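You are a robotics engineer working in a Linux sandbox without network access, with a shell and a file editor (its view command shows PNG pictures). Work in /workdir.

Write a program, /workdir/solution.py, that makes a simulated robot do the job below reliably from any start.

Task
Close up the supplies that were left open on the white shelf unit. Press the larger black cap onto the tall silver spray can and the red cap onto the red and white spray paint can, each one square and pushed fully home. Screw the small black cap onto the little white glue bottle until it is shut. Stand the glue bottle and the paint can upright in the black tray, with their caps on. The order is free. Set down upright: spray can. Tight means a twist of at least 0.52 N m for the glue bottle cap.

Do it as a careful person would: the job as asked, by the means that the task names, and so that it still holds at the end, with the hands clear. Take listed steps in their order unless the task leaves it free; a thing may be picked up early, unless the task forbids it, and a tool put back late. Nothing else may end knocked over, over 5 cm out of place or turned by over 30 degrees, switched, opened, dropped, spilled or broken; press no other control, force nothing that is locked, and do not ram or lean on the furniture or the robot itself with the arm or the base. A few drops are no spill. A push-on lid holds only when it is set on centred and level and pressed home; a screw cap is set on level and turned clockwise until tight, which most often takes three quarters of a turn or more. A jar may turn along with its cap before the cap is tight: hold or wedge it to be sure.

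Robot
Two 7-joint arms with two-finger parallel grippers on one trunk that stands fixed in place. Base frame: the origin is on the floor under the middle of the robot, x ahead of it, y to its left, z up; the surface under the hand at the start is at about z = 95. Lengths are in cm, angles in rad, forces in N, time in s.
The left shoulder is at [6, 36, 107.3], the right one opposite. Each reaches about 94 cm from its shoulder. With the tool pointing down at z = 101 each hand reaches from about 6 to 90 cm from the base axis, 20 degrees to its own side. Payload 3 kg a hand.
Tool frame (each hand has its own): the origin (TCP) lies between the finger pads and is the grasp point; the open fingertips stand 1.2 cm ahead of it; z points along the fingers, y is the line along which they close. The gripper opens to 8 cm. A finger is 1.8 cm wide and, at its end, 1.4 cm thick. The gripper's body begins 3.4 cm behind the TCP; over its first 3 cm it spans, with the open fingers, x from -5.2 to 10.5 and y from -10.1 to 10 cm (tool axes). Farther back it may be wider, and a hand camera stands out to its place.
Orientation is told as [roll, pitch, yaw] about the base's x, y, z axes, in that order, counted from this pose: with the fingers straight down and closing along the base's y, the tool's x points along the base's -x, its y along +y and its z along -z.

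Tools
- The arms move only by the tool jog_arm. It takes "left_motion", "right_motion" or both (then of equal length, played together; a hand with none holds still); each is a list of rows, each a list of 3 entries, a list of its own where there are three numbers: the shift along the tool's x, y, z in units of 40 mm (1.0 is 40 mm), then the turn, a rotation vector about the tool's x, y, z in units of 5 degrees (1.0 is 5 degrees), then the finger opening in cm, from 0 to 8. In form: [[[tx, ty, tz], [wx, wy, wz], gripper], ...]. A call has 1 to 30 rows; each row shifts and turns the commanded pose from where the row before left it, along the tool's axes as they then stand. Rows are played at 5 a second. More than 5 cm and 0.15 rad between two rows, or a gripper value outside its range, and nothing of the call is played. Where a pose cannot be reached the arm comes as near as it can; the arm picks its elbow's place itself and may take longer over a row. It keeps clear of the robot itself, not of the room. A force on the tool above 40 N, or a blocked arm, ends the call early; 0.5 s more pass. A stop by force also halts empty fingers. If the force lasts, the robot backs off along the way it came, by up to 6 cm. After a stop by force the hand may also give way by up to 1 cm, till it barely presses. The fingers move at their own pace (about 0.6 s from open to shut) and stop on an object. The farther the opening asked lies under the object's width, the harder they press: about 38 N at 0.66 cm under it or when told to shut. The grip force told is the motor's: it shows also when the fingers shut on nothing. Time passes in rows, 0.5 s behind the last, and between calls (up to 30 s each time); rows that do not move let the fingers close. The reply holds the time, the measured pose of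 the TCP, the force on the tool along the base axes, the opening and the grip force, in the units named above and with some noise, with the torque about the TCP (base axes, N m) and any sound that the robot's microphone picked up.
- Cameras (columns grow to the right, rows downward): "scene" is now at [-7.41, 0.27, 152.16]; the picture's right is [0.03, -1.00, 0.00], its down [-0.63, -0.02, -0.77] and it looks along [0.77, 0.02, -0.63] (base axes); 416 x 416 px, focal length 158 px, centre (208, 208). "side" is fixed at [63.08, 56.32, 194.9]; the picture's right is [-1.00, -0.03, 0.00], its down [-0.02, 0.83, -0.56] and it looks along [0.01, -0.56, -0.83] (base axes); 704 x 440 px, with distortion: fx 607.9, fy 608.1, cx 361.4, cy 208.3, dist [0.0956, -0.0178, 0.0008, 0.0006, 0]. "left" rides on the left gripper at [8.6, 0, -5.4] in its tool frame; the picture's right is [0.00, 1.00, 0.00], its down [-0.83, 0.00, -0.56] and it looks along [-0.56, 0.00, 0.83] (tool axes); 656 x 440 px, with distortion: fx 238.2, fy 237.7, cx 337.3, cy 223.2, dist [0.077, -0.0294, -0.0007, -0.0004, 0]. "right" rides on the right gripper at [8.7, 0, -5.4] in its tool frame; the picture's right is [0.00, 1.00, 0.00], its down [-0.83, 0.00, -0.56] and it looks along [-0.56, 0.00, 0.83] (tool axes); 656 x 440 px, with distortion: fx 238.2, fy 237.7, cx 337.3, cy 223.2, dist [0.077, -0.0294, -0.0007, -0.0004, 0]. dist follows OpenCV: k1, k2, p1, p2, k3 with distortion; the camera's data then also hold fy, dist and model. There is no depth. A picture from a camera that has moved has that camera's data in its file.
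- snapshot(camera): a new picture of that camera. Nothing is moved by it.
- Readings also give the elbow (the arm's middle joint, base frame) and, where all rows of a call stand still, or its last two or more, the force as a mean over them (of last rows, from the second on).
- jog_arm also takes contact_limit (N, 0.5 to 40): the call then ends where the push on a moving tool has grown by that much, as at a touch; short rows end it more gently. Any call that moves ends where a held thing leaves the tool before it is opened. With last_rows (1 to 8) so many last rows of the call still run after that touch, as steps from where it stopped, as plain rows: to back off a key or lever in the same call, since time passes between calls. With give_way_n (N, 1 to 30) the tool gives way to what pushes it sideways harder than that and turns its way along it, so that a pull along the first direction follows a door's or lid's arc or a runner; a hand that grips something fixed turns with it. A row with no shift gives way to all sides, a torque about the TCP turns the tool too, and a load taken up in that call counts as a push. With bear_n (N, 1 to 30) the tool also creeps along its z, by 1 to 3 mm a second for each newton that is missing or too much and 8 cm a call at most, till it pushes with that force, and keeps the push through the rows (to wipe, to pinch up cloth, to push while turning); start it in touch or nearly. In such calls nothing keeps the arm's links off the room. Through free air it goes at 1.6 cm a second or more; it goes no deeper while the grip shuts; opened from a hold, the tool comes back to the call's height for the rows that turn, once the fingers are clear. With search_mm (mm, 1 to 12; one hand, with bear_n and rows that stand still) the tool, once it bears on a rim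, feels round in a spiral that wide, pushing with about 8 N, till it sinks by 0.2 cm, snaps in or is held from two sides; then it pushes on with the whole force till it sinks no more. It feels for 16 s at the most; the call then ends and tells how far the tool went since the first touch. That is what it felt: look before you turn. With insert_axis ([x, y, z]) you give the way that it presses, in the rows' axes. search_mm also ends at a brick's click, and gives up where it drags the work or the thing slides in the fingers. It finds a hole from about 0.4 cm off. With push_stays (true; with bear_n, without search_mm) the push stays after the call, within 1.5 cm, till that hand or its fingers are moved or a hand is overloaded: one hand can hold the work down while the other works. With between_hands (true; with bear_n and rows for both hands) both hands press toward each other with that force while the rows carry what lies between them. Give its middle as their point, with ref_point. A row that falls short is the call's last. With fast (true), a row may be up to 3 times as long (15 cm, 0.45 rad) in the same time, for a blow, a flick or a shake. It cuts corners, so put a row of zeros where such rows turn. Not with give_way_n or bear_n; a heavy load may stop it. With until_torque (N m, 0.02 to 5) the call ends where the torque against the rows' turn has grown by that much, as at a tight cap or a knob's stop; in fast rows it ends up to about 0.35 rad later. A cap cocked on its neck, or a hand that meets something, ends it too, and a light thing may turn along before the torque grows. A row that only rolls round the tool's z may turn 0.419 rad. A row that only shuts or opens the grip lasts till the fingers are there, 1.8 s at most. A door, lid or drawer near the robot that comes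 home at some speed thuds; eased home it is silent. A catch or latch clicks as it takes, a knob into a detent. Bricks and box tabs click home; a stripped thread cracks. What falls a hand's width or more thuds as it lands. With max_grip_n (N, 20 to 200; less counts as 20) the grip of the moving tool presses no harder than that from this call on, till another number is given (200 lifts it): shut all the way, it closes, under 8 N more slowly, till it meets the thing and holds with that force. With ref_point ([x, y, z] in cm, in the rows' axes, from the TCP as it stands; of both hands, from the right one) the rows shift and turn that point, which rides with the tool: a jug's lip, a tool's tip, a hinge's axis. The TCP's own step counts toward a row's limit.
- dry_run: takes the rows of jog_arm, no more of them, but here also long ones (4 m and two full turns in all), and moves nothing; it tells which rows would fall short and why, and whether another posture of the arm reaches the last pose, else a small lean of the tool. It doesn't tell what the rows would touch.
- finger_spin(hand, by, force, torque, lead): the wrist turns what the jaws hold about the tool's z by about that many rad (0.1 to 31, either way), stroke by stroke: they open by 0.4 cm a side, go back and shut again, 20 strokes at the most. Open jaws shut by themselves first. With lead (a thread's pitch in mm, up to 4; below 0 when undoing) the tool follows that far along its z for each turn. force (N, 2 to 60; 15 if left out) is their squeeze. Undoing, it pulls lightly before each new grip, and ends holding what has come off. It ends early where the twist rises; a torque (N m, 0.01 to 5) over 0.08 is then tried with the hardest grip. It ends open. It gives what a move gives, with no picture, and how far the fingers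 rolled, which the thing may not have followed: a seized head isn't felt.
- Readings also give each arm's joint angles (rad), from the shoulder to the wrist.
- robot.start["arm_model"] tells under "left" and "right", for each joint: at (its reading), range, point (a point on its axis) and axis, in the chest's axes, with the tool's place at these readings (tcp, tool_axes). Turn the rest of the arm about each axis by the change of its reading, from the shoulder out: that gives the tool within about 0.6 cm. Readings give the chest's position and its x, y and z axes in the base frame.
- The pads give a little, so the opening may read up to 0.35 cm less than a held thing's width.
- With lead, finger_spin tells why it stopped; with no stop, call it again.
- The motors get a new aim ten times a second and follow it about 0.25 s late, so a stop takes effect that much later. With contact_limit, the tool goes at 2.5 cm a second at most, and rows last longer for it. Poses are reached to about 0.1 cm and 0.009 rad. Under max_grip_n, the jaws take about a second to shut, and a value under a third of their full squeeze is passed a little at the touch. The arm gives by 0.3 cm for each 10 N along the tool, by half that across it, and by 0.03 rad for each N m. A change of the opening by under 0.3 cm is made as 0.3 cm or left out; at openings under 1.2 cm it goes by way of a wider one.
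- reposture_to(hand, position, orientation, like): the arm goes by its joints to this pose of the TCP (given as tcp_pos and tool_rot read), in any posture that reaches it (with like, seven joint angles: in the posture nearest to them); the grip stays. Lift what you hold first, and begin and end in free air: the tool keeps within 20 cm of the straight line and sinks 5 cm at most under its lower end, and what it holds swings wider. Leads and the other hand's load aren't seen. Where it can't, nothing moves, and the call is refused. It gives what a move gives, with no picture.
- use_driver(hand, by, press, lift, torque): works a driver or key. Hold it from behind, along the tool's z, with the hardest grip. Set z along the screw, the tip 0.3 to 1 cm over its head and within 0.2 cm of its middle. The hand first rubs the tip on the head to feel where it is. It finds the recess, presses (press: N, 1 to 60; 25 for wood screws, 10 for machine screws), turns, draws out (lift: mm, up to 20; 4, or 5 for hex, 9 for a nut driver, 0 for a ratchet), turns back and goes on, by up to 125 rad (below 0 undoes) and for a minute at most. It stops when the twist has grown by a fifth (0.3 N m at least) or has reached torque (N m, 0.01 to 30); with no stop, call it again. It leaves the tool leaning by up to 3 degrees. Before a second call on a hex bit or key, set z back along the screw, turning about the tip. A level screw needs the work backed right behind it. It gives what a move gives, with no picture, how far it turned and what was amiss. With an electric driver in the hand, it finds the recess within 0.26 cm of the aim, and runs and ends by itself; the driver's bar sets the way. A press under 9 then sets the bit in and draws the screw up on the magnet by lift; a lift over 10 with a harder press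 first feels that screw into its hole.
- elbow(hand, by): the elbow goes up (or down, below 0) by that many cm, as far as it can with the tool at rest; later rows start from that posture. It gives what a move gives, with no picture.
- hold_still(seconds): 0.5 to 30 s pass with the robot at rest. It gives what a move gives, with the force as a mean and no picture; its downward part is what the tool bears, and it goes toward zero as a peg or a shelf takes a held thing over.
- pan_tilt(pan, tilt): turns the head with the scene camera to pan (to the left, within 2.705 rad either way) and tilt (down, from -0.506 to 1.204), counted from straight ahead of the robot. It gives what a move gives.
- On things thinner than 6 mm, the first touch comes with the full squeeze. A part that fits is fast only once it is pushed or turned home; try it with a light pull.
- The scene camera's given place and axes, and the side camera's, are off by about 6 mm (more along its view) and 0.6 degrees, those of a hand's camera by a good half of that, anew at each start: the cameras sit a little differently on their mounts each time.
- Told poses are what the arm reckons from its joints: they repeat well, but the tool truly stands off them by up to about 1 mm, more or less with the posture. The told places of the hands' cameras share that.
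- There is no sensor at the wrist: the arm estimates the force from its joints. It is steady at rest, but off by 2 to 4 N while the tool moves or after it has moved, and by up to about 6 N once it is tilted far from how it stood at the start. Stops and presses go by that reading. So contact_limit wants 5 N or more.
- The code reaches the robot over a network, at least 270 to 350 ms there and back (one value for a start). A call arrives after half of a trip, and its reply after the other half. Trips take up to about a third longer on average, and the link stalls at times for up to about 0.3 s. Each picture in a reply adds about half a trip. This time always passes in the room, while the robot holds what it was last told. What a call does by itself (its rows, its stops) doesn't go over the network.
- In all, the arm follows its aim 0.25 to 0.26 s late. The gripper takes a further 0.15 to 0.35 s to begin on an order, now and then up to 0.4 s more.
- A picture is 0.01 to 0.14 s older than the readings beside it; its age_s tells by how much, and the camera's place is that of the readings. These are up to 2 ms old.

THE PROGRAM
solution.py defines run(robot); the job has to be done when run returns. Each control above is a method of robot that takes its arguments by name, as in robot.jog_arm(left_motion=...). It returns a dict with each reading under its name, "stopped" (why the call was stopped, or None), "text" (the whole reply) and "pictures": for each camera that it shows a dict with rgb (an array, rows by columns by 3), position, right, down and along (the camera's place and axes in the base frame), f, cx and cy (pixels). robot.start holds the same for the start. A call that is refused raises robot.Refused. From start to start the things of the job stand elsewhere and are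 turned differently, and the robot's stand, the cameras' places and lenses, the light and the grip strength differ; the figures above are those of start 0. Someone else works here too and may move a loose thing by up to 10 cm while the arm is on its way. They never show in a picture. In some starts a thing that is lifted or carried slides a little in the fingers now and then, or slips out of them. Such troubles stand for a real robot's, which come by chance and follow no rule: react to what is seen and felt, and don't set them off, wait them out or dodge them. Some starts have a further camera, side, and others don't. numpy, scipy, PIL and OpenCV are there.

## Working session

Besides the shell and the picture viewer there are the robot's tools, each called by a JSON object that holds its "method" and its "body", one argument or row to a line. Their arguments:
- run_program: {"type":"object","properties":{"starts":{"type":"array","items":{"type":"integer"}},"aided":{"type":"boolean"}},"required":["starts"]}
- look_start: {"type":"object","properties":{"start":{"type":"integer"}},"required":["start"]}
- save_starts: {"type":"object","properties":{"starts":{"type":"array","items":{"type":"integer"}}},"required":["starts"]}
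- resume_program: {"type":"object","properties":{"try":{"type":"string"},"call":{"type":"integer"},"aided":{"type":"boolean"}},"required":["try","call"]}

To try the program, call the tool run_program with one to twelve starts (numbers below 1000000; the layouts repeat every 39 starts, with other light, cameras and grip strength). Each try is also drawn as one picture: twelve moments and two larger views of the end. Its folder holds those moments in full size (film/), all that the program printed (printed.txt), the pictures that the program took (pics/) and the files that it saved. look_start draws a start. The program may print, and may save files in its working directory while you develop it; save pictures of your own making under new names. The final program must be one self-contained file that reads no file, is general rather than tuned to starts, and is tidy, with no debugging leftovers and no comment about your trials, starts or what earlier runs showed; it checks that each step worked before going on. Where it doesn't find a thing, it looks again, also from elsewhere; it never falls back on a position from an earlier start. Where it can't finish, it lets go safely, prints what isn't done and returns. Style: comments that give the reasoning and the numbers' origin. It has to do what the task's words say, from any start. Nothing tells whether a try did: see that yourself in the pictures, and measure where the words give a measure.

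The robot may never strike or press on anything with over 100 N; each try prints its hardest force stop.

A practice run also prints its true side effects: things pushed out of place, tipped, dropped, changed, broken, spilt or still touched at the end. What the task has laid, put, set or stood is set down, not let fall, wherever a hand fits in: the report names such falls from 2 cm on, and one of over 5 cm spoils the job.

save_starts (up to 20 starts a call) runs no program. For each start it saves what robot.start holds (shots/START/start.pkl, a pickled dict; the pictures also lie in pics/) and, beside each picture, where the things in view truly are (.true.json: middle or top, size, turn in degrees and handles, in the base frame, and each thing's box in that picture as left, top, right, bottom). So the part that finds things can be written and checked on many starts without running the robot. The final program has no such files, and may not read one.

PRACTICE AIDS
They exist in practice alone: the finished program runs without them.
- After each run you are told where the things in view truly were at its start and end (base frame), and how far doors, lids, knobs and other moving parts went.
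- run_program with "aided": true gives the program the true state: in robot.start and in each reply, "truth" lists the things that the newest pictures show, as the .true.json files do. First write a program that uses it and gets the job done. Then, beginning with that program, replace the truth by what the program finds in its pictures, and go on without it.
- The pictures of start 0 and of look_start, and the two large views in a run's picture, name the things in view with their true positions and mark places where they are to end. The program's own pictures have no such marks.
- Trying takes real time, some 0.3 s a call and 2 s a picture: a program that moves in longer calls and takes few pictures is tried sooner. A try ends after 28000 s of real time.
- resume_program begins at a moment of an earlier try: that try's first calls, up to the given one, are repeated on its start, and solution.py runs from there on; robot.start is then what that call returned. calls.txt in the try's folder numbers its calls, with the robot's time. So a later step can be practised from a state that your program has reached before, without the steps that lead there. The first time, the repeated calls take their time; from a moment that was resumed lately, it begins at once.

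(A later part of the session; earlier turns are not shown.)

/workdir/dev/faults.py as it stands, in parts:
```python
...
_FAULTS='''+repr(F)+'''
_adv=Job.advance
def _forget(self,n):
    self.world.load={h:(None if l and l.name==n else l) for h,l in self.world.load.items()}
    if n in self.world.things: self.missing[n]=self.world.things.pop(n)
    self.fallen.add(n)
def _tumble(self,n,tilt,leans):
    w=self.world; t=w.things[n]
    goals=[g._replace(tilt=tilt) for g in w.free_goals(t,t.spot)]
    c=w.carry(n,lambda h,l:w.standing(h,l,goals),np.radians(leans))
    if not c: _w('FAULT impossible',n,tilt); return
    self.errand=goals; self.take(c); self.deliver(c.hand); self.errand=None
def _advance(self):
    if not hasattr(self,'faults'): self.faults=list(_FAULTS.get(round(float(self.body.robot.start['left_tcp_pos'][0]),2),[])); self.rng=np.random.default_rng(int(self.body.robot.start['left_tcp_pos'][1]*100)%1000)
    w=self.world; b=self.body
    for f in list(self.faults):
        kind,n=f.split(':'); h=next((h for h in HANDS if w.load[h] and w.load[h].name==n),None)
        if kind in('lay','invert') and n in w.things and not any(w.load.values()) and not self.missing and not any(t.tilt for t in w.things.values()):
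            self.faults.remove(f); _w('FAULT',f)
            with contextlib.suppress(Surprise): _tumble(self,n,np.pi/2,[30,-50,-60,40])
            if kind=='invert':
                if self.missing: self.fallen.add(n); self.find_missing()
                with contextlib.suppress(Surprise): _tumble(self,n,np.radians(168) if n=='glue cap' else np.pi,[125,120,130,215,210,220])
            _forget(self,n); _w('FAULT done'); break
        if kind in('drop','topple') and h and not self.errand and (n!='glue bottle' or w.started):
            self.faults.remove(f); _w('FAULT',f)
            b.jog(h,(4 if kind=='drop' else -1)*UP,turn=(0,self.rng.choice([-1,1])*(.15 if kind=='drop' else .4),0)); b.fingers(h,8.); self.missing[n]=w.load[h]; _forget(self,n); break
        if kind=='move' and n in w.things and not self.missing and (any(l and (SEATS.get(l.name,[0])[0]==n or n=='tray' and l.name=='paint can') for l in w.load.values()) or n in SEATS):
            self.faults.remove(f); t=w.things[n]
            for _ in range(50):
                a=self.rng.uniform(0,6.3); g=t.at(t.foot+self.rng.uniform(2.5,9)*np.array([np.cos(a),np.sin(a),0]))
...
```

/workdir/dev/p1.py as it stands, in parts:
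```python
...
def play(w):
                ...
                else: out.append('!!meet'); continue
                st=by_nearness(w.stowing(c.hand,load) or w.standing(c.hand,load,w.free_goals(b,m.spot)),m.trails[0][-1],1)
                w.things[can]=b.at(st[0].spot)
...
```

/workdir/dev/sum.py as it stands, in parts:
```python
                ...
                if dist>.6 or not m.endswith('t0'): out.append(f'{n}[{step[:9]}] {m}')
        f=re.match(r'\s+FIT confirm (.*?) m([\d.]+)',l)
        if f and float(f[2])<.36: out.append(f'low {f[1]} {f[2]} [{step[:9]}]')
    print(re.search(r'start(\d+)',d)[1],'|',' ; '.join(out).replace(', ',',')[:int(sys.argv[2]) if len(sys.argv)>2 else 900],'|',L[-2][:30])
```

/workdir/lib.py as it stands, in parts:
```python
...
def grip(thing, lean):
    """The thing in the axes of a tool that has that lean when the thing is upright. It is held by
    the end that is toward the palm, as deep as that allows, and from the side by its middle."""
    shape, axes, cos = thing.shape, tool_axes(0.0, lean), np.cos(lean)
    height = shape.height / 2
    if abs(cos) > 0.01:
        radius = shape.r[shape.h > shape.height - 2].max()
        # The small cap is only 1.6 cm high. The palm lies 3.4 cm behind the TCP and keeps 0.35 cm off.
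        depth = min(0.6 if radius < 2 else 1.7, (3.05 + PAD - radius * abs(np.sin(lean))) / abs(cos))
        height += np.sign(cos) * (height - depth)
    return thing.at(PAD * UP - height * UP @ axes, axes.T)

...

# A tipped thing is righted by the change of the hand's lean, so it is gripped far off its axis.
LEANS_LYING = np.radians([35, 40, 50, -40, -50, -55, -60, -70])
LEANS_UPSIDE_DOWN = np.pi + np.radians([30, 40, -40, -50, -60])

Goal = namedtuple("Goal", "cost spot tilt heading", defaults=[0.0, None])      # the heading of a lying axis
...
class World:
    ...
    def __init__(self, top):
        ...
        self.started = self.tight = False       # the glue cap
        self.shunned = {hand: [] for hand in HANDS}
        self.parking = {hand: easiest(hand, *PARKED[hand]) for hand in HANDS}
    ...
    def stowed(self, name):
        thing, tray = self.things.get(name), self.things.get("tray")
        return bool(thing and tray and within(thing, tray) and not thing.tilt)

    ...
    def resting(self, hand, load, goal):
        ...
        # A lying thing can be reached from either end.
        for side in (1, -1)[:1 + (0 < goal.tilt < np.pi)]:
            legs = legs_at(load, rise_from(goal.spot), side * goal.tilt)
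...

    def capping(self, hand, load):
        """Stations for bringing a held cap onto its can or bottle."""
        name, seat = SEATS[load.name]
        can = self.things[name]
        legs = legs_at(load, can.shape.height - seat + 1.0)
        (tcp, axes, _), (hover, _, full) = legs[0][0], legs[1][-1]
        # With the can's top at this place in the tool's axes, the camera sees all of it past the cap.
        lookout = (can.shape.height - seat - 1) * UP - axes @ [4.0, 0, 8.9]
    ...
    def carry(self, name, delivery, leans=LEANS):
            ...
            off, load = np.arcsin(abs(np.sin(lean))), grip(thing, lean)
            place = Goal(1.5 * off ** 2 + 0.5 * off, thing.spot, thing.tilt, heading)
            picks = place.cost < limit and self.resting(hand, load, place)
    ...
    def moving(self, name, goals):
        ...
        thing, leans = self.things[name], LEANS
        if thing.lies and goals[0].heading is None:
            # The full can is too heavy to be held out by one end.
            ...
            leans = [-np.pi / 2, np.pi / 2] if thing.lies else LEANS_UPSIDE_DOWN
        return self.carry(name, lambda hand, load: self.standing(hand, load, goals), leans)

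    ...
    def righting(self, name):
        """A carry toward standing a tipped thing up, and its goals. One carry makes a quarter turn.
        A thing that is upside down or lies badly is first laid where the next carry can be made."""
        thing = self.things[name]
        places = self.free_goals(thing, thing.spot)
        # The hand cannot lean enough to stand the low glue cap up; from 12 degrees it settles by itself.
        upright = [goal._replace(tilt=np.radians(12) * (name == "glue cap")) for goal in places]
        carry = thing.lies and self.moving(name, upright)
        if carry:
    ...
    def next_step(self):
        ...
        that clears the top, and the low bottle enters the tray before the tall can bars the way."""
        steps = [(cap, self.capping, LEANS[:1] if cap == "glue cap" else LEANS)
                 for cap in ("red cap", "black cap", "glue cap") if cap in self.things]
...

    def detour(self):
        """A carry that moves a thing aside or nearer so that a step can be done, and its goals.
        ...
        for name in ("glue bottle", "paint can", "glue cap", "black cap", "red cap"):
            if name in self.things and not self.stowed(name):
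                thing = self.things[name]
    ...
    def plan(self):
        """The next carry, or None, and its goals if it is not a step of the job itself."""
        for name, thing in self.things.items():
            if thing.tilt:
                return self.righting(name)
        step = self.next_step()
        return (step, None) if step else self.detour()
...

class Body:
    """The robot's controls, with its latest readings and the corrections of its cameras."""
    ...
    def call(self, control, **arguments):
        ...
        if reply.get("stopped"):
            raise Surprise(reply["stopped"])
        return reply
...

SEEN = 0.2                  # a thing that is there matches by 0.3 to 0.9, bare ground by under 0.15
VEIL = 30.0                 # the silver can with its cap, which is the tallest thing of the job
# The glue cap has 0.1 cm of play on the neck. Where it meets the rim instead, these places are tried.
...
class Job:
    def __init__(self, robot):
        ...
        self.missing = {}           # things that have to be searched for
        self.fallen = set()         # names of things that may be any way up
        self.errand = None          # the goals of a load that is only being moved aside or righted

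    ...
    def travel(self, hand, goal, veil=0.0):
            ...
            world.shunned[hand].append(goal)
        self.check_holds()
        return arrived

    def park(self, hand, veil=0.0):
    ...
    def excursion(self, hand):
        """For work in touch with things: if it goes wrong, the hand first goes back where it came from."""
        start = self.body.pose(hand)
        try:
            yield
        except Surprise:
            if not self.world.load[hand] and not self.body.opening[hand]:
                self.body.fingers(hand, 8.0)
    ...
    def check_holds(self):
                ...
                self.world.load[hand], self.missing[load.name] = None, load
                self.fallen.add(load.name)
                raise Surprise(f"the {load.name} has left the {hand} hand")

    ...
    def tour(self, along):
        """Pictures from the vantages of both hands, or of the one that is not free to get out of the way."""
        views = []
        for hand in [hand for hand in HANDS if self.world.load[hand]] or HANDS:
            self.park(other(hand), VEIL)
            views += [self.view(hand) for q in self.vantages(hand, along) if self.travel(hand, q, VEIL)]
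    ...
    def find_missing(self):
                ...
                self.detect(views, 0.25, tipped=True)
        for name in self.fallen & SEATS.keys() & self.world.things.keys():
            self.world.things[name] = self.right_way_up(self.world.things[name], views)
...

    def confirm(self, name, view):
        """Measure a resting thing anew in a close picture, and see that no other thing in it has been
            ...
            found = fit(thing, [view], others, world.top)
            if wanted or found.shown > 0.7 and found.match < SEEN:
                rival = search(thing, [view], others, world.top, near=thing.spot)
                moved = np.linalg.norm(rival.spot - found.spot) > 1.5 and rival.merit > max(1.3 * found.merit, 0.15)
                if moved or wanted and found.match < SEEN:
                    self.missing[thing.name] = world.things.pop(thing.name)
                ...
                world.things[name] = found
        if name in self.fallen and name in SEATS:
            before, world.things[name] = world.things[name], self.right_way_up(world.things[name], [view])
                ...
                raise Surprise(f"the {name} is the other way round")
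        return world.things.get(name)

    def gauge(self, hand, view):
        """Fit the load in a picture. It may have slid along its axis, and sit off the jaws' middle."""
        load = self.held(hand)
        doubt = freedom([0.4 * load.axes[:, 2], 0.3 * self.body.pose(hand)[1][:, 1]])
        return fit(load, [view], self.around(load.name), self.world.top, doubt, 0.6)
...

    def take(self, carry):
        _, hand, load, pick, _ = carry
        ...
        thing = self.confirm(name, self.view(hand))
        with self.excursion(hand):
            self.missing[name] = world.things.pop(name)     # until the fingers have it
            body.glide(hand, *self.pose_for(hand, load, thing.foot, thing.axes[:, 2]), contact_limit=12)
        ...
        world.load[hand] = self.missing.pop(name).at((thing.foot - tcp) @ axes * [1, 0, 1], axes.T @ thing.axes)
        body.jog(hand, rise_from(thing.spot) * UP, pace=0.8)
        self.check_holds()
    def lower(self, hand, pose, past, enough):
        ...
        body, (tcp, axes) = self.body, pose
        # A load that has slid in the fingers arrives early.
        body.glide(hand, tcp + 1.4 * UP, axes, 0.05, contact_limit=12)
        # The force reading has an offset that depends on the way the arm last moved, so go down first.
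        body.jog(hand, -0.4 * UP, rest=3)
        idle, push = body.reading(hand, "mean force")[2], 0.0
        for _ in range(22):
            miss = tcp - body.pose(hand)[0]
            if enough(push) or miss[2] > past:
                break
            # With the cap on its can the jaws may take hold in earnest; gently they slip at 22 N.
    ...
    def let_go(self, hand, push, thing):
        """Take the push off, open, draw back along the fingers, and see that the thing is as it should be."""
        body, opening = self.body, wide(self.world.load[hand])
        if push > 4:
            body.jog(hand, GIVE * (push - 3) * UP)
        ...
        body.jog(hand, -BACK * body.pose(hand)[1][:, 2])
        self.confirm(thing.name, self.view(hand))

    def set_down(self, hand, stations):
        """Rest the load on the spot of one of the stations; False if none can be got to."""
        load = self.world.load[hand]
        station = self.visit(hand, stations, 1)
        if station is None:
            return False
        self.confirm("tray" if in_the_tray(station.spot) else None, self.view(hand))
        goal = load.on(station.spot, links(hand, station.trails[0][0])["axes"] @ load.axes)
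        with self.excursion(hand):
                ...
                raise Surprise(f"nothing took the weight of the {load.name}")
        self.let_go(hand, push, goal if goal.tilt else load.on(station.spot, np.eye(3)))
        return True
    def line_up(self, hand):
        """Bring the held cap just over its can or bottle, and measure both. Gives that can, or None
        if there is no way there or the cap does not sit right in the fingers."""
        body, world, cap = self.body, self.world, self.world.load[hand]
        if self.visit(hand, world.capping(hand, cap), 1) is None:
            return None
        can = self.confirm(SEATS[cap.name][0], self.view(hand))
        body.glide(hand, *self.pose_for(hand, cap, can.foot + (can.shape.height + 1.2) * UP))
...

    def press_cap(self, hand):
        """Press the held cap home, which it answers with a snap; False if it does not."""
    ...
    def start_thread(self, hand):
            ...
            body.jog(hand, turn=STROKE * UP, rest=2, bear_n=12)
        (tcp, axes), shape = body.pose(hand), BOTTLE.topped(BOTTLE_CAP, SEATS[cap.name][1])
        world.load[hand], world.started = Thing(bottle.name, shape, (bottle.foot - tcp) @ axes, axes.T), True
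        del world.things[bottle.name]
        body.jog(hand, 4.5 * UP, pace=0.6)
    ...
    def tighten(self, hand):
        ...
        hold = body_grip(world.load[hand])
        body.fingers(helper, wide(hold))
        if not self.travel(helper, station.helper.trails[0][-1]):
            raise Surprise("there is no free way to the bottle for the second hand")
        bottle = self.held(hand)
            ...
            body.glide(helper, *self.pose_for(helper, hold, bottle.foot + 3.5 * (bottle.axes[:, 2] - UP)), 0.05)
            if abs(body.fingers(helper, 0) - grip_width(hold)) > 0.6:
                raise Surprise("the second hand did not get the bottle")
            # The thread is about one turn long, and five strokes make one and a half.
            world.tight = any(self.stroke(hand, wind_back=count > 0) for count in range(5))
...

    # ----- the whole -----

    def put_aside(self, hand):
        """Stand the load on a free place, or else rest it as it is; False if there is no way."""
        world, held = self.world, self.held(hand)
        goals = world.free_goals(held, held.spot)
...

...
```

```bash
cd /workdir && cp -r src src_ctx5_backup && python3 - <<'E'
import sys; sys.path.insert(0,'dev')
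from sub import sub
# ---- shapes
sub('src/c_shapes.py','''    def flipped(self):
        return self.on(self.spot, self.axes * [-1, 1, -1])

''','')
sub('src/c_shapes.py','''    @property
    def tilt(self):''','',end='''    @property
    def lies(self):''')
sub('src/c_shapes.py','''    """A shape with the place of its foot's middle and its axes. A fit gives''','''    """A shape with the place of its foot's middle and its axes. A fit gives it `edges`, the share of
    its outline that was confirmed, `match`, the same for outline and colour together, and `shown`,
    in how many whole views' worth it was seen."""

''',end='    def __init__(self, name, shape')
sub('src/c_shapes.py','''    def frame(self, foot, axes, eye):''','''    def narrowed(self, share):
        return Turned(*[(r * share, *rest) for r, *rest in self.profile])

    def frame(self, foot, axes, eye):''')
# ---- plan
sub('src/e_plan.py','''    """The thing in the axes of a tool that has that lean''','''    """The thing in the axes of a tool that has that lean when the thing is upright. It is held by
    its top, as deep as the palm allows, or with a level tool by its middle."""
    shape, axes = thing.shape, tool_axes(0.0, lean)
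    height = shape.height / 2
    if np.cos(lean) > 0.01:
        radius = shape.r[shape.h > shape.height - 2].max()
        # The small cap is only 1.6 cm high. The palm lies 3.4 cm behind the TCP and keeps 0.35 cm off.
        height = shape.height - min(0.6 if radius < 2 else 1.7, (3.05 + PAD - radius * abs(np.sin(lean))) / np.cos(lean))
''',end='    return thing.at(PAD * UP - height')
# ---- world
sub('src/f_world.py','''# A tipped thing is righted by the change of the hand's lean, so it is gripped far off its axis.
''','''# A lying thing is righted by the change of the hand's lean, so it is gripped far off its axis.
''')
sub('src/f_world.py','''LEANS_UPSIDE_DOWN = np.pi + np.radians([30, 40, -40, -50, -60])
''','')
sub('src/f_world.py','''        self.shunned = {hand''','''        self.doubtful = set()                   # caps that have fallen and may be upside down
        self.shunned = {hand''')
sub('src/f_world.py','and not thing.tilt)','and not thing.lies)')
sub('src/f_world.py','(1, -1)[:1 + (0 < goal.tilt < np.pi)]','(1, -1) if goal.tilt else (1,)')
sub('src/f_world.py','''    def capping(self, hand, load):''','''    def anywhere(self, hand, load):
        """For work that is done in the air, it is enough that the thing can be lifted and put back."""
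        return self.resting(hand, load, Goal(0, self.things[load.name].spot))

    def capping(self, hand, load):''')
sub('src/f_world.py','''        can = self.things[name]
        legs =''','''        can = self.things[name]
        if can.lies:
            return []
        legs =''')
sub('src/f_world.py','thing.spot, thing.tilt, heading)','thing.spot, np.pi / 2 * thing.lies, heading)')
sub('src/f_world.py','''        if thing.lies and goals[0].heading is None:''','''        if thing.lies and goals[0].heading is not None:
            leans = [-np.pi / 2, np.pi / 2]
        elif thing.lies:
            # A full can is too heavy to be held out by one end.
            leans = [-np.pi / 2] if name.endswith("can") else LEANS_LYING
''',end='        return self.carry(name, lambda')
sub('src/f_world.py','''        """A carry toward standing a tipped thing up''','''        """A carry toward standing a lying thing up, and its goals. A thing that lies badly for that
        is first laid down where it can be done."""
''',end='        thing = self.things[name]\n        places')
sub('src/f_world.py','carry = thing.lies and self.moving(name, upright)','carry = self.moving(name, upright)')
sub('src/f_world.py','''        steps = [(cap, self.capping''','''        steps = [(cap, self.anywhere, LEANS[:1]) if cap in self.doubtful
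                 else (cap, self.capping, LEANS[:1] if cap == "glue cap" else LEANS)
                 for cap in ("red cap", "black cap", "glue cap") if cap in self.things]
        if self.started and not self.tight:
            steps.append(("glue bottle", self.anywhere, LEANS[:1]))
        for name, ready in zip(STOWED, (self.tight, "red cap" not in self.things)):
            if ready and not self.stowed(name):
                steps.append((name, self.stowing, LEANS))
        return next(filter(None, (self.carry(*step) for step in steps if not self.things[step[0]].lies)), None)

''',end='    def detour(self):')
sub('src/f_world.py','if name in self.things and not self.stowed(name):','if name in self.things and not self.stowed(name) and not self.things[name].lies:')
sub('src/f_world.py','''        for name, thing in self.things.items():
            if thing.tilt:
                return self.righting(name)
''','''        for name in [name for name, thing in self.things.items() if thing.lies]:
            carry, goals = self.righting(name)
            if carry:
                return carry, goals
''')
# ---- body
sub('src/g_body.py','''class Body:''','''class Touch(Surprise):
    """A move has ended where the tool met something."""


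class Body:''')
sub('src/g_body.py','raise Surprise(reply["stopped"])','raise (Touch if "force" in reply["stopped"] else Surprise)(reply["stopped"])')
# ---- job
J='src/h_job.py'
sub(J,'SEEN = 0.2 ','SEEN = 0.27                 # of a thing that is there, 0.35 to 0.75 of the outline show; of bare ground, 0.15\n',end='VEIL = 30.0')
sub(J,'''        self.fallen = set()         # names of things that may be any way up
''','''        self.handled = set()        # names of things that the hands have been at
''')
sub(J,'''        """For work in touch with things: if it goes wrong, the hand first goes back where it came from."""
        start = self.body.pose(hand)
        try:
            yield
        except Surprise:
''','''        """For work in touch with things: if it goes wrong, the hand goes back where it came from, and
        will come by another way next time."""
        start, q = self.body.pose(hand), self.body.posture(hand)
        try:
            yield
        except Surprise:
            self.world.shunned[hand].append(q)
''')
sub(J,'''                self.fallen.add(load.name)
''','')
sub(J,'''        views = []
        for hand in HANDS:
            if self.body.pose(hand)[0][2] < TOP + VEIL:''','''        self.world.doubtful |= self.missing.keys() & self.handled & SEATS.keys()
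        views = []
        for hand in HANDS:
            if self.body.pose(hand)[0][2] < TOP + VEIL:''')
sub(J,'''        for name in self.fallen & SEATS.keys()''','\n',end='    def confirm(self')
sub(J,'found.shown > 0.7 and found.match < SEEN:','found.shown > 0.7 and found.edges < SEEN:')
sub(J,'if moved or wanted and found.match < SEEN:','if moved or wanted and found.edges < SEEN:')
sub(J,'''        if name in self.fallen and name in SEATS:''','',end='        return world.things.get(name)')
sub(J,'''        """Fit the load in a picture.''','''        """Fit the load in a picture. It looks as narrow as the jaws have squeezed it, may have slid
        along its axis, and seems to sit off their middle by as much as the camera is still off."""
        load = self.held(hand)
        load.shape = load.shape.narrowed(self.body.width(hand) / grip_width(self.world.load[hand]))
''',end='        doubt = freedom([0.4')
sub(J,'''    def take(self, carry):''','''    def seize(self, hand, load):
        """Shut the fingers on a thing. The thin push-on caps get the gentlest squeeze that there is."""
        width = self.body.fingers(hand, 0, 20 if load.name in ("red cap", "black cap") else 200)
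        if not -1.3 < width - grip_width(load) < 0.5:
            raise Surprise(f"the {hand} hand did not get the {load.name}")

    def release(self, hand, load):
        self.body.fingers(hand, wide(load))
        self.body.jog(hand, -BACK * self.body.pose(hand)[1][:, 2])

    def adopt(self, hand, thing):
        """Note a thing as the hand's load, with its y along the jaws. They have centred it; across
        them it has stayed where it was."""
        tcp, axes = self.body.pose(hand)
        axis = thing.axes[:, 2] @ axes
        across = unit(np.cross([0, 1, 0], axis))
        self.world.load[hand] = thing.at((thing.foot - tcp) @ axes * [1, 0, 1], np.c_[across, np.cross(axis, across), axis])

    def take(self, carry):''')
sub(J,'''        with self.excursion(hand):
            self.missing[name] = world.things.pop(name)''','''        self.handled.add(name)
        with self.excursion(hand):
            self.missing[name] = world.things.pop(name)     # until the fingers have it
            body.glide(hand, *self.pose_for(hand, load, thing.foot, thing.axes[:, 2]), contact_limit=12)
            self.seize(hand, load)
        self.adopt(hand, self.missing.pop(name))
''',end='        body.jog(hand, rise_from(thing.spot)')
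sub(J,'''        # A load that has slid in the fingers arrives early.
        body.glide(hand, tcp + 1.4 * UP, axes, 0.05, contact_limit=12)
''','''        try:
            body.glide(hand, tcp + 1.4 * UP, axes, 0.05, contact_limit=12)
        except Touch:
            # A load that has slid arrives early, but after more than 3 cm it would have left the pads.
            if body.pose(hand)[0][2] > tcp[2] + 3:
                raise
            body.jog(hand, 1.2 * UP)
''')
sub(J,'''            miss = tcp - body.pose(hand)[0]
''','''            self.check_holds()
            miss = tcp - body.pose(hand)[0]
''')
sub(J,'''        body, opening = self.body, wide(self.world.load[hand])
        if push > 4:''','''        load = self.world.load[hand]
        if push > 4:
            self.body.jog(hand, GIVE * (push - 3) * UP)
        self.world.load[hand], self.world.things[thing.name] = None, thing
        self.release(hand, load)
''',end='        self.confirm(thing.name, self.view(hand))')
sub(J,'goal if goal.tilt else','goal if goal.lies else')
sub(J,'''        can = self.confirm(SEATS[cap.name][0], self.view(hand))''','''        view, (tcp, axes) = self.view(hand), body.pose(hand)
        can, found = self.confirm(SEATS[cap.name][0], view), self.gauge(hand, view)
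        if found.edges < 0.7 * SEEN:        # the fingers and the dark floor take up much of its outline
            return None
        cap.foot[1] = (found.foot - tcp) @ axes[:, 1]
        body.glide(hand, *self.pose_for(hand, cap, can.foot + (can.shape.height + 1.2) * UP))
        return can

''',end='    def press_cap(self')
sub(J,'''        """Bring the held cap just over its can or bottle, and measure both.''','''        """Measure the held cap and its can or bottle, and bring the one just over the other. Gives that
        can, or None if there is no way there or the cap does not sit right in the fingers."""
''',end='        body, world, cap = self.body, self.world, self.world.load[hand]\n        if self.visit')
sub(J,'''        (tcp, axes), shape = body.pose(hand), BOTTLE.topped''','''        self.adopt(hand, Thing(bottle.name, BOTTLE.topped(BOTTLE_CAP, SEATS[cap.name][1]), bottle.foot))
        world.started = True
''',end='        del world.things[bottle.name]')
sub(J,'''            if abs(body.fingers(helper, 0) - grip_width(hold)) > 0.6:
                raise Surprise("the second hand did not get the bottle")
''','''            self.seize(helper, hold)
''')
sub(J,'''        body.fingers(helper, wide(hold))
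        body.jog(helper, -BACK * body.pose(helper)[1][:, 2])
''','''        self.release(helper, hold)
''')
sub(J,'''    # ----- the whole -----
''','''    def feel_opening(self, hand):
        """Whether one fingertip of the other hand, which faces this one, enters the end of the cap."""
        body, helper, cap = self.body, other(hand), self.held(hand)
        axis, axes, depth = cap.axes[:, 2], body.pose(helper)[1], min(cap.shape.height / 2, 1.2)
        tip = axes @ [0, body.width(helper) / 2 + 0.7, 1.2]
        body.glide(helper, cap.foot - tip - axis, axes, 0.05)
        body.jog(helper, (1 + depth) * axis, pace=0.25)
        # Against the closed end both arms give, by some 10 N's worth, so both poses are read anew.
        sunk = (body.pose(helper)[0] + tip - self.held(hand).foot) @ axis
        body.jog(helper, -(1 + depth) * axis)
        return sunk > depth / 2

    def turn_over(self, hand):
        """A cap looks much the same either way up. So the hands meet head to head, with crossed jaws,
        and if the cap's free end is the closed one, the second hand takes it over by that end.
        True if the cap is found to be held as it should be."""
        body, world, helper = self.body, self.world, other(hand)
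        cap, quarter = world.load[hand], np.pi / 2 * np.sign(SHOULDER[hand][1])
        hold, spots = grip(cap, 0.0), world.top.spots(3.0, 8.0)
        # Both wrists are at ease 48 cm ahead. Upright jaws reach 10 cm down and still clear all things.
        foot = spots[cdist(spots, [[48, 0, TOP]]).argmin()] + (VEIL + 13) * UP
        frame = about_z(quarter) @ about_y(np.pi / 2)
        body.fingers(helper, wide(hold))
        for who, axes, local in ((hand, frame @ cap.axes.T, cap.foot), (helper, frame @ about_z(quarter), BACK * UP)):
            q = easiest(who, foot - axes @ local, axes)
            if q is None or not self.travel(who, q):
                return False
        with self.excursion(helper):
            upright = self.feel_opening(hand)
            if not upright:
                held = self.held(hand)
                body.glide(helper, *self.pose_for(helper, hold, 2 * held.middle - held.foot, -held.axes[:, 2]), 0.05)
                self.seize(helper, hold)
                world.load[hand], world.load[helper] = None, hold
        world.doubtful.remove(cap.name)
        self.release(helper if upright else hand, hold)
        self.park(helper if upright else hand)
        return upright

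    # ----- the whole -----
''')
sub(J,'''        return any(self.set_down(hand, world.standing(hand, world.load[hand], [goal._replace''','''        ways = (world.standing(hand, world.load[hand], [goal._replace(tilt=tilt) for goal in goals])
                for tilt in (0.0, np.pi / 2))
        return any(self.set_down(hand, stations) for stations in ways)

''',end='    def deliver(self')
sub(J,'"""Stand the load on a free place, or else rest it as it is;','"""Stand the load on a free place, or else lay it there;')
sub(J,'''        elif load.name == "glue cap":
''','''        elif load.name in world.doubtful:
            done = self.turn_over(hand)
        elif load.name == "glue cap":
''')
sub(J,'''        if not done and not self.put_aside(hand):
''','''        if not done and not all(self.put_aside(holder) for holder in HANDS if world.load[holder]):
''')
sub(J,'''        loose = [*self.missing, *world.things, *(load.name for load in world.load.values() if load)]
        return ([f"the {name} was not found" for name in self.missing]
                + [f"the {cap} is not on" for cap in SEATS if cap in loose]
''','''        carried = [load.name for load in world.load.values() if load]
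        return ([f"the {name} was not found" for name in self.missing]
                + [f"the {name} is still in a hand" for name in carried]
                + [f"the {name} lies on its side" for name, thing in world.things.items() if thing.lies]
                + [f"the {cap} is not on" for cap in SEATS if cap in [*self.missing, *world.things, *carried]]
''')
# ---- dev
sub('src/dev_log.py','np.arccos(min(1,t.axes[2,2]))','np.arccos(np.clip(t.axes[2,2],-1,1))')
sub('src/dev_log.py','m{f.match:.2f} s{f.shown','m{f.match:.2f} e{f.edges:.2f} s{f.shown')
sub('src/dev_log.py','f.shown>.7 and f.match<.25','f.shown>.7 and f.edges<.27')
sub('src/dev_log.py','recover find_missing review','find_missing turn_over feel_opening put_aside')
sub('dev/sum.py',r'''f=re.match(r'\s+FIT confirm (.*?) m([\d.]+)',l)
        if f and float(f[2])<.36''',r'''f=re.match(r'\s+FIT (?:confirm|gauge) (.*?) m[\d.]+ e([\d.]+)',l)
        if f and float(f[2])<.33''')
E
./build.sh && grep -n "tilt\b" lib.py | grep -v "goal.tilt\|tilt=\|def legs_at\|about_y(tilt)" ; grep -n "fallen\|flipped" lib.py; python3 -c "import lib"; which pyflakes flake8 pylint 2>/dev/null
```

```text
929:    """The two ways to where a load rests with that tilt: empty along the fingers, and loaded from
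957:Goal = namedtuple("Goal", "cost spot tilt heading", defaults=[0.0, None])      # the heading of a lying axis
1754:                for tilt in (0.0, np.pi / 2))
1004:        self.doubtful = set()                   # caps that have fallen and may be upside down
1468:        """Look for things that have fallen or been moved, with the hands first lifted clear of them."""
```

```bash
cd /workdir && cat > dev/h2.py <<'E'
from p1 import *
for s in eval(sys.argv[1]):
    t0=time.time(); out=[]
    for n in SEATS:
        w=world(s); w.doubtful={n}
        c=w.carry(n,w.anywhere,LEANS[:1])
        if not c: out.append(n[:3]+' NOPICK'); continue
        hand=c.hand; helper=other(hand); cap=c.load; t=w.things.pop(n)
        quarter=np.pi/2*np.sign(SHOULDER[hand][1]); spots=w.top.spots(3.,8.); foot=spots[cdist(spots,[[48,0,TOP]]).argmin()]+(VEIL+13)*UP
        frame=about_z(quarter)@about_y(np.pi/2); A=frame@cap.axes.T; B=frame@about_z(quarter); hold=grip(cap,0.)
        qa=easiest(hand,foot-A@cap.foot,A); qb=easiest(helper,foot-B@(BACK*UP),B)
        if qa is None or qb is None: out.append(n[:3]+' NOPOSE'); continue
        ra=w.room(hand).route(c.pick.trails[1][-1],qa,grip_width(cap),cap)
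        rb=w.room(helper,balls=body_balls(hand,qa,tool_balls(grip_width(cap),cap))).route(w.parking[helper],qb,wide(cap))
        qb2,_=follow(helper,qb,foot+B[:,2]*1.2,B); qa2,_=follow(hand,qa,foot-A@cap.foot-BACK*A[:,2],A)
        rp=w.room(hand,balls=body_balls(helper,qb2,tool_balls(grip_width(cap),hold))).route(qa2,w.parking[hand],wide(cap))
        st=by_nearness(w.standing(helper,hold,w.free_goals(hold,foot*[1,1,0]+TOP*UP)),qb2,1)[:12]
        k=next((k for k,x in enumerate(st) if w.room(helper).route(qb2,x.trails[1][-1],grip_width(cap),hold)),None)
        out.append(f"{n[:3]} {hand[0]} {len(ra or [])}{len(rb or [])}{len(rp or [])} k{k}")
    print(s,' | '.join(out),f'{time.time()-t0:.0f}s',flush=True)
E
cat dev/par.sh; time dev/par.sh dev/h2.py "range(39)" | awk '{printf "%s ;; ", $0} NR%2==0{print ""}'
```

```text
#!/bin/bash
export OMP_NUM_THREADS=1 OPENBLAS_NUM_THREADS=1; cd /workdir
python3 $1 "list($2)[0::2]" "${@:3}" > /tmp/a.txt 2>&1 &
python3 $1 "list($2)[1::2]" "${@:3}" > /tmp/b.txt 2>&1; wait; cat /tmp/a.txt /tmp/b.txt
0 bla l 222 k0 | red r 322 k0 | glu l 322 k0 27s ;; 2 bla r 222 k0 | red l 222 k0 | glu l 222 k0 24s ;; 
4 bla NOPICK | red r 322 k0 | glu l 322 k0 20s ;; 6 bla l 322 k0 | red r 222 k0 | glu r 222 k0 24s ;; 
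8 bla l 322 k0 | red r 322 k0 | glu r 222 k0 27s ;; 10 bla r 222 k0 | red r 222 k0 | glu l 322 k0 34s ;; 
12 bla l 422 k0 | red r 222 k0 | glu l 222 k0 27s ;; 14 bla l 322 k0 | red r 322 k0 | glu r 222 k0 24s ;; 
16 bla r 322 k0 | red l 222 k0 | glu l 322 k0 28s ;; 18 bla l 222 k0 | red l 222 k0 | glu r 222 k0 25s ;; 
20 bla l 222 k0 | red l 222 k0 | glu l 222 k0 28s ;; 22 bla l 322 k0 | red r 322 k0 | glu r 222 k0 22s ;; 
24 bla NOPICK | red r 222 k0 | glu l 322 k0 20s ;; 26 bla NOPICK | red r 322 kNone | glu r 222 kNone 17s ;; 
28 bla l 222 k0 | red r 222 k0 | glu r 222 k0 24s ;; 30 bla l 222 k0 | red r 322 k0 | glu l 322 k0 26s ;; 
32 bla r 322 k0 | red r 222 k0 | glu l 222 k0 27s ;; 34 bla l 222 k0 | red r 222 k0 | glu l 222 k0 28s ;; 
36 bla l 222 k0 | red r 222 k0 | glu l 322 k0 26s ;; 38 bla l 222 k0 | red l 222 k0 | glu r 322 k0 27s ;; 
1 bla l 222 k0 | red l 222 k0 | glu l 322 k0 32s ;; 3 bla l 322 k0 | red l 422 k0 | glu r 222 k0 27s ;; 
5 bla l 322 k0 | red r 322 k0 | glu NOPICK 17s ;; 7 bla r 322 k0 | red l 222 k0 | glu l 222 k0 34s ;; 
9 bla l 222 k0 | red r 222 k0 | glu l 222 k0 30s ;; 11 bla l 222 k0 | red r 222 k0 | glu l 322 k0 29s ;; 
13 bla l 322 k0 | red r 222 k0 | glu l 222 k0 27s ;; 15 bla r 222 k0 | red l 222 k0 | glu l 222 k0 29s ;; 
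17 bla NOPICK | red r 222 k0 | glu l 222 k0 20s ;; 19 bla NOPICK | red r 322 k0 | glu NOPICK 10s ;; 
21 bla NOPICK | red r 222 k0 | glu r 322 k0 20s ;; 23 bla NOPICK | red r 322 k0 | glu r 322 k0 16s ;; 
25 bla NOPICK | red r 222 k0 | glu r 222 k0 16s ;; 27 bla l 222 k0 | red l 322 k0 | glu r 422 k0 24s ;; 
29 bla r 223 kNone | red NOPICK | glu NOPICK 15s ;; 31 bla r 222 k0 | red l 222 k0 | glu l 322 k0 29s ;; 
33 bla l 222 k0 | red l 222 k0 | glu l 222 k0 29s ;; 35 bla l 322 k0 | red l 322 k0 | glu r 222 k0 27s ;; 
37 bla l 222 k0 | red l 222 k0 | glu r 222 k0 28s ;; 
real	8m22.863s
user	15m50.131s
sys	0m0.581s
```

```bash
cd /workdir && python3 - <<'E'
import sys; sys.path.insert(0,'dev')
from sub import sub
sub('src/f_world.py','''    def free_goals(self, thing, near):
        """Roomy places on the top, well within an arm's reach and not far from `near`."""''','''    def free_goals(self, thing, hands=HANDS):
        """Roomy places on the top, well within reach of one of the hands and not far from the thing."""''')
sub('src/f_world.py','''reach = cdist(feet, list(SHOULDER.values())).min(1)
        cost = (2 * ramp(gap, 8, 2) + 3 * ramp(tall, 16, 6) + 0.02 * np.linalg.norm(feet - near, axis=1)''','''reach = cdist(feet, [SHOULDER[hand] for hand in hands]).min(1)
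        cost = (2 * ramp(gap, 8, 2) + 3 * ramp(tall, 16, 6) + 0.02 * np.linalg.norm(feet - thing.spot, axis=1)''')
sub('src/f_world.py','self.free_goals(thing, thing.spot)','self.free_goals(thing)')
sub('src/h_job.py','''        world, held = self.world, self.held(hand)
        goals = world.free_goals(held, held.spot)''','''        world = self.world
        goals = world.free_goals(self.held(hand), [hand])''')
sub('dev/h2.py','w.free_goals(hold,foot*[1,1,0]+TOP*UP)','w.free_goals(t.at(foot),[helper])')
sub('dev/h2.py','k{k}','k{k}/{len(st)}')
sub('dev/p1.py','w.free_goals(b,m.spot)','w.free_goals(b.at(m.spot),[c.hand])')
sub('dev/faults.py','_adv=Job.advance','''_adv=Job.advance
def _forget(self,n):
    self.world.load={h:(None if l and l.name==n else l) for h,l in self.world.load.items()}
    if n in self.world.things: self.missing[n]=self.world.things.pop(n)
def _lay(self,n):
    w=self.world; t=w.things[n]
    goals=[g._replace(tilt=np.pi/2) for g in w.free_goals(t)]
    c=w.carry(n,lambda h,l:w.standing(h,l,goals),np.radians([30,-50,-60,40]))
    if not c: _w('FAULT impossible',n); return
    self.errand=goals; self.take(c); self.deliver(c.hand); self.errand=None
def _invert(self,n):
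    w=self.world; c=w.carry(n,w.anywhere,LEANS[:1])
    if not c: _w('FAULT impossible',n); return
    self.errand=None; self.take(c); w.doubtful.add(n); real=self.feel_opening
    def lie(hand): _w('FAULT felt open:',real(hand)); return False
    self.feel_opening=lie
    try: self.deliver(c.hand)
    finally: del self.feel_opening
def _advance(self):
    if not hasattr(self,'faults'): self.faults=list(_FAULTS.get(round(float(self.body.robot.start['left_tcp_pos'][0]),2),[])); self.rng=np.random.default_rng(int(self.body.robot.start['left_tcp_pos'][1]*100)%1000)
    w=self.world; b=self.body
    for f in list(self.faults):
        kind,n=f.split(':'); h=next((h for h in HANDS if w.load[h] and w.load[h].name==n),None)
        if kind in('lay','invert') and n in w.things and not any(w.load.values()) and not self.missing and not w.doubtful and not any(t.lies for t in w.things.values()):
            self.faults.remove(f); _w('FAULT',f)
            with contextlib.suppress(Surprise): (_lay if kind=='lay' else _invert)(self,n)
            if not any(w.load.values()): _forget(self,n)
            _w('FAULT done'); break
''',end="        if kind in('drop','topple')")
sub('src/dev_log.py',"if r is False: _w(","if name=='feel_opening': _w('FAULT? open',r,_TRUTH.get(self.world.load[a[0]].name,{}).get('tilt'))\n        elif r is False: _w(")
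E
./build.sh; dev/par.sh dev/h2.py "[26,29]"
```

```text
26 bla NOPICK | red r 322 k0/12 | glu r 222 k0/12 19s
29 bla r 223 kNone/0 | red NOPICK | glu NOPICK 16s
```

```bash
cd /workdir && python3 dev/faults.py "{16:['invert:black cap'],18:['invert:red cap'],20:['invert:glue cap'],27:['lay:black cap'],28:['lay:glue cap'],30:['lay:red cap','move:tray'],31:['drop:glue cap'],33:['drop:black cap']}" && python3 -c "import solution" && grep -n "_FAULTS=" solution.py | cut -c1-300
```

```text
1912:_FAULTS={33.14: ['invert:black cap'], 33.31: ['invert:red cap'], 43.84: ['invert:glue cap'], 46.12: ['lay:black cap'], 32.74: ['lay:glue cap'], 43.94: ['lay:red cap', 'move:tray'], 46.47: ['drop:glue cap'], 39.82: ['drop:black cap']}
```

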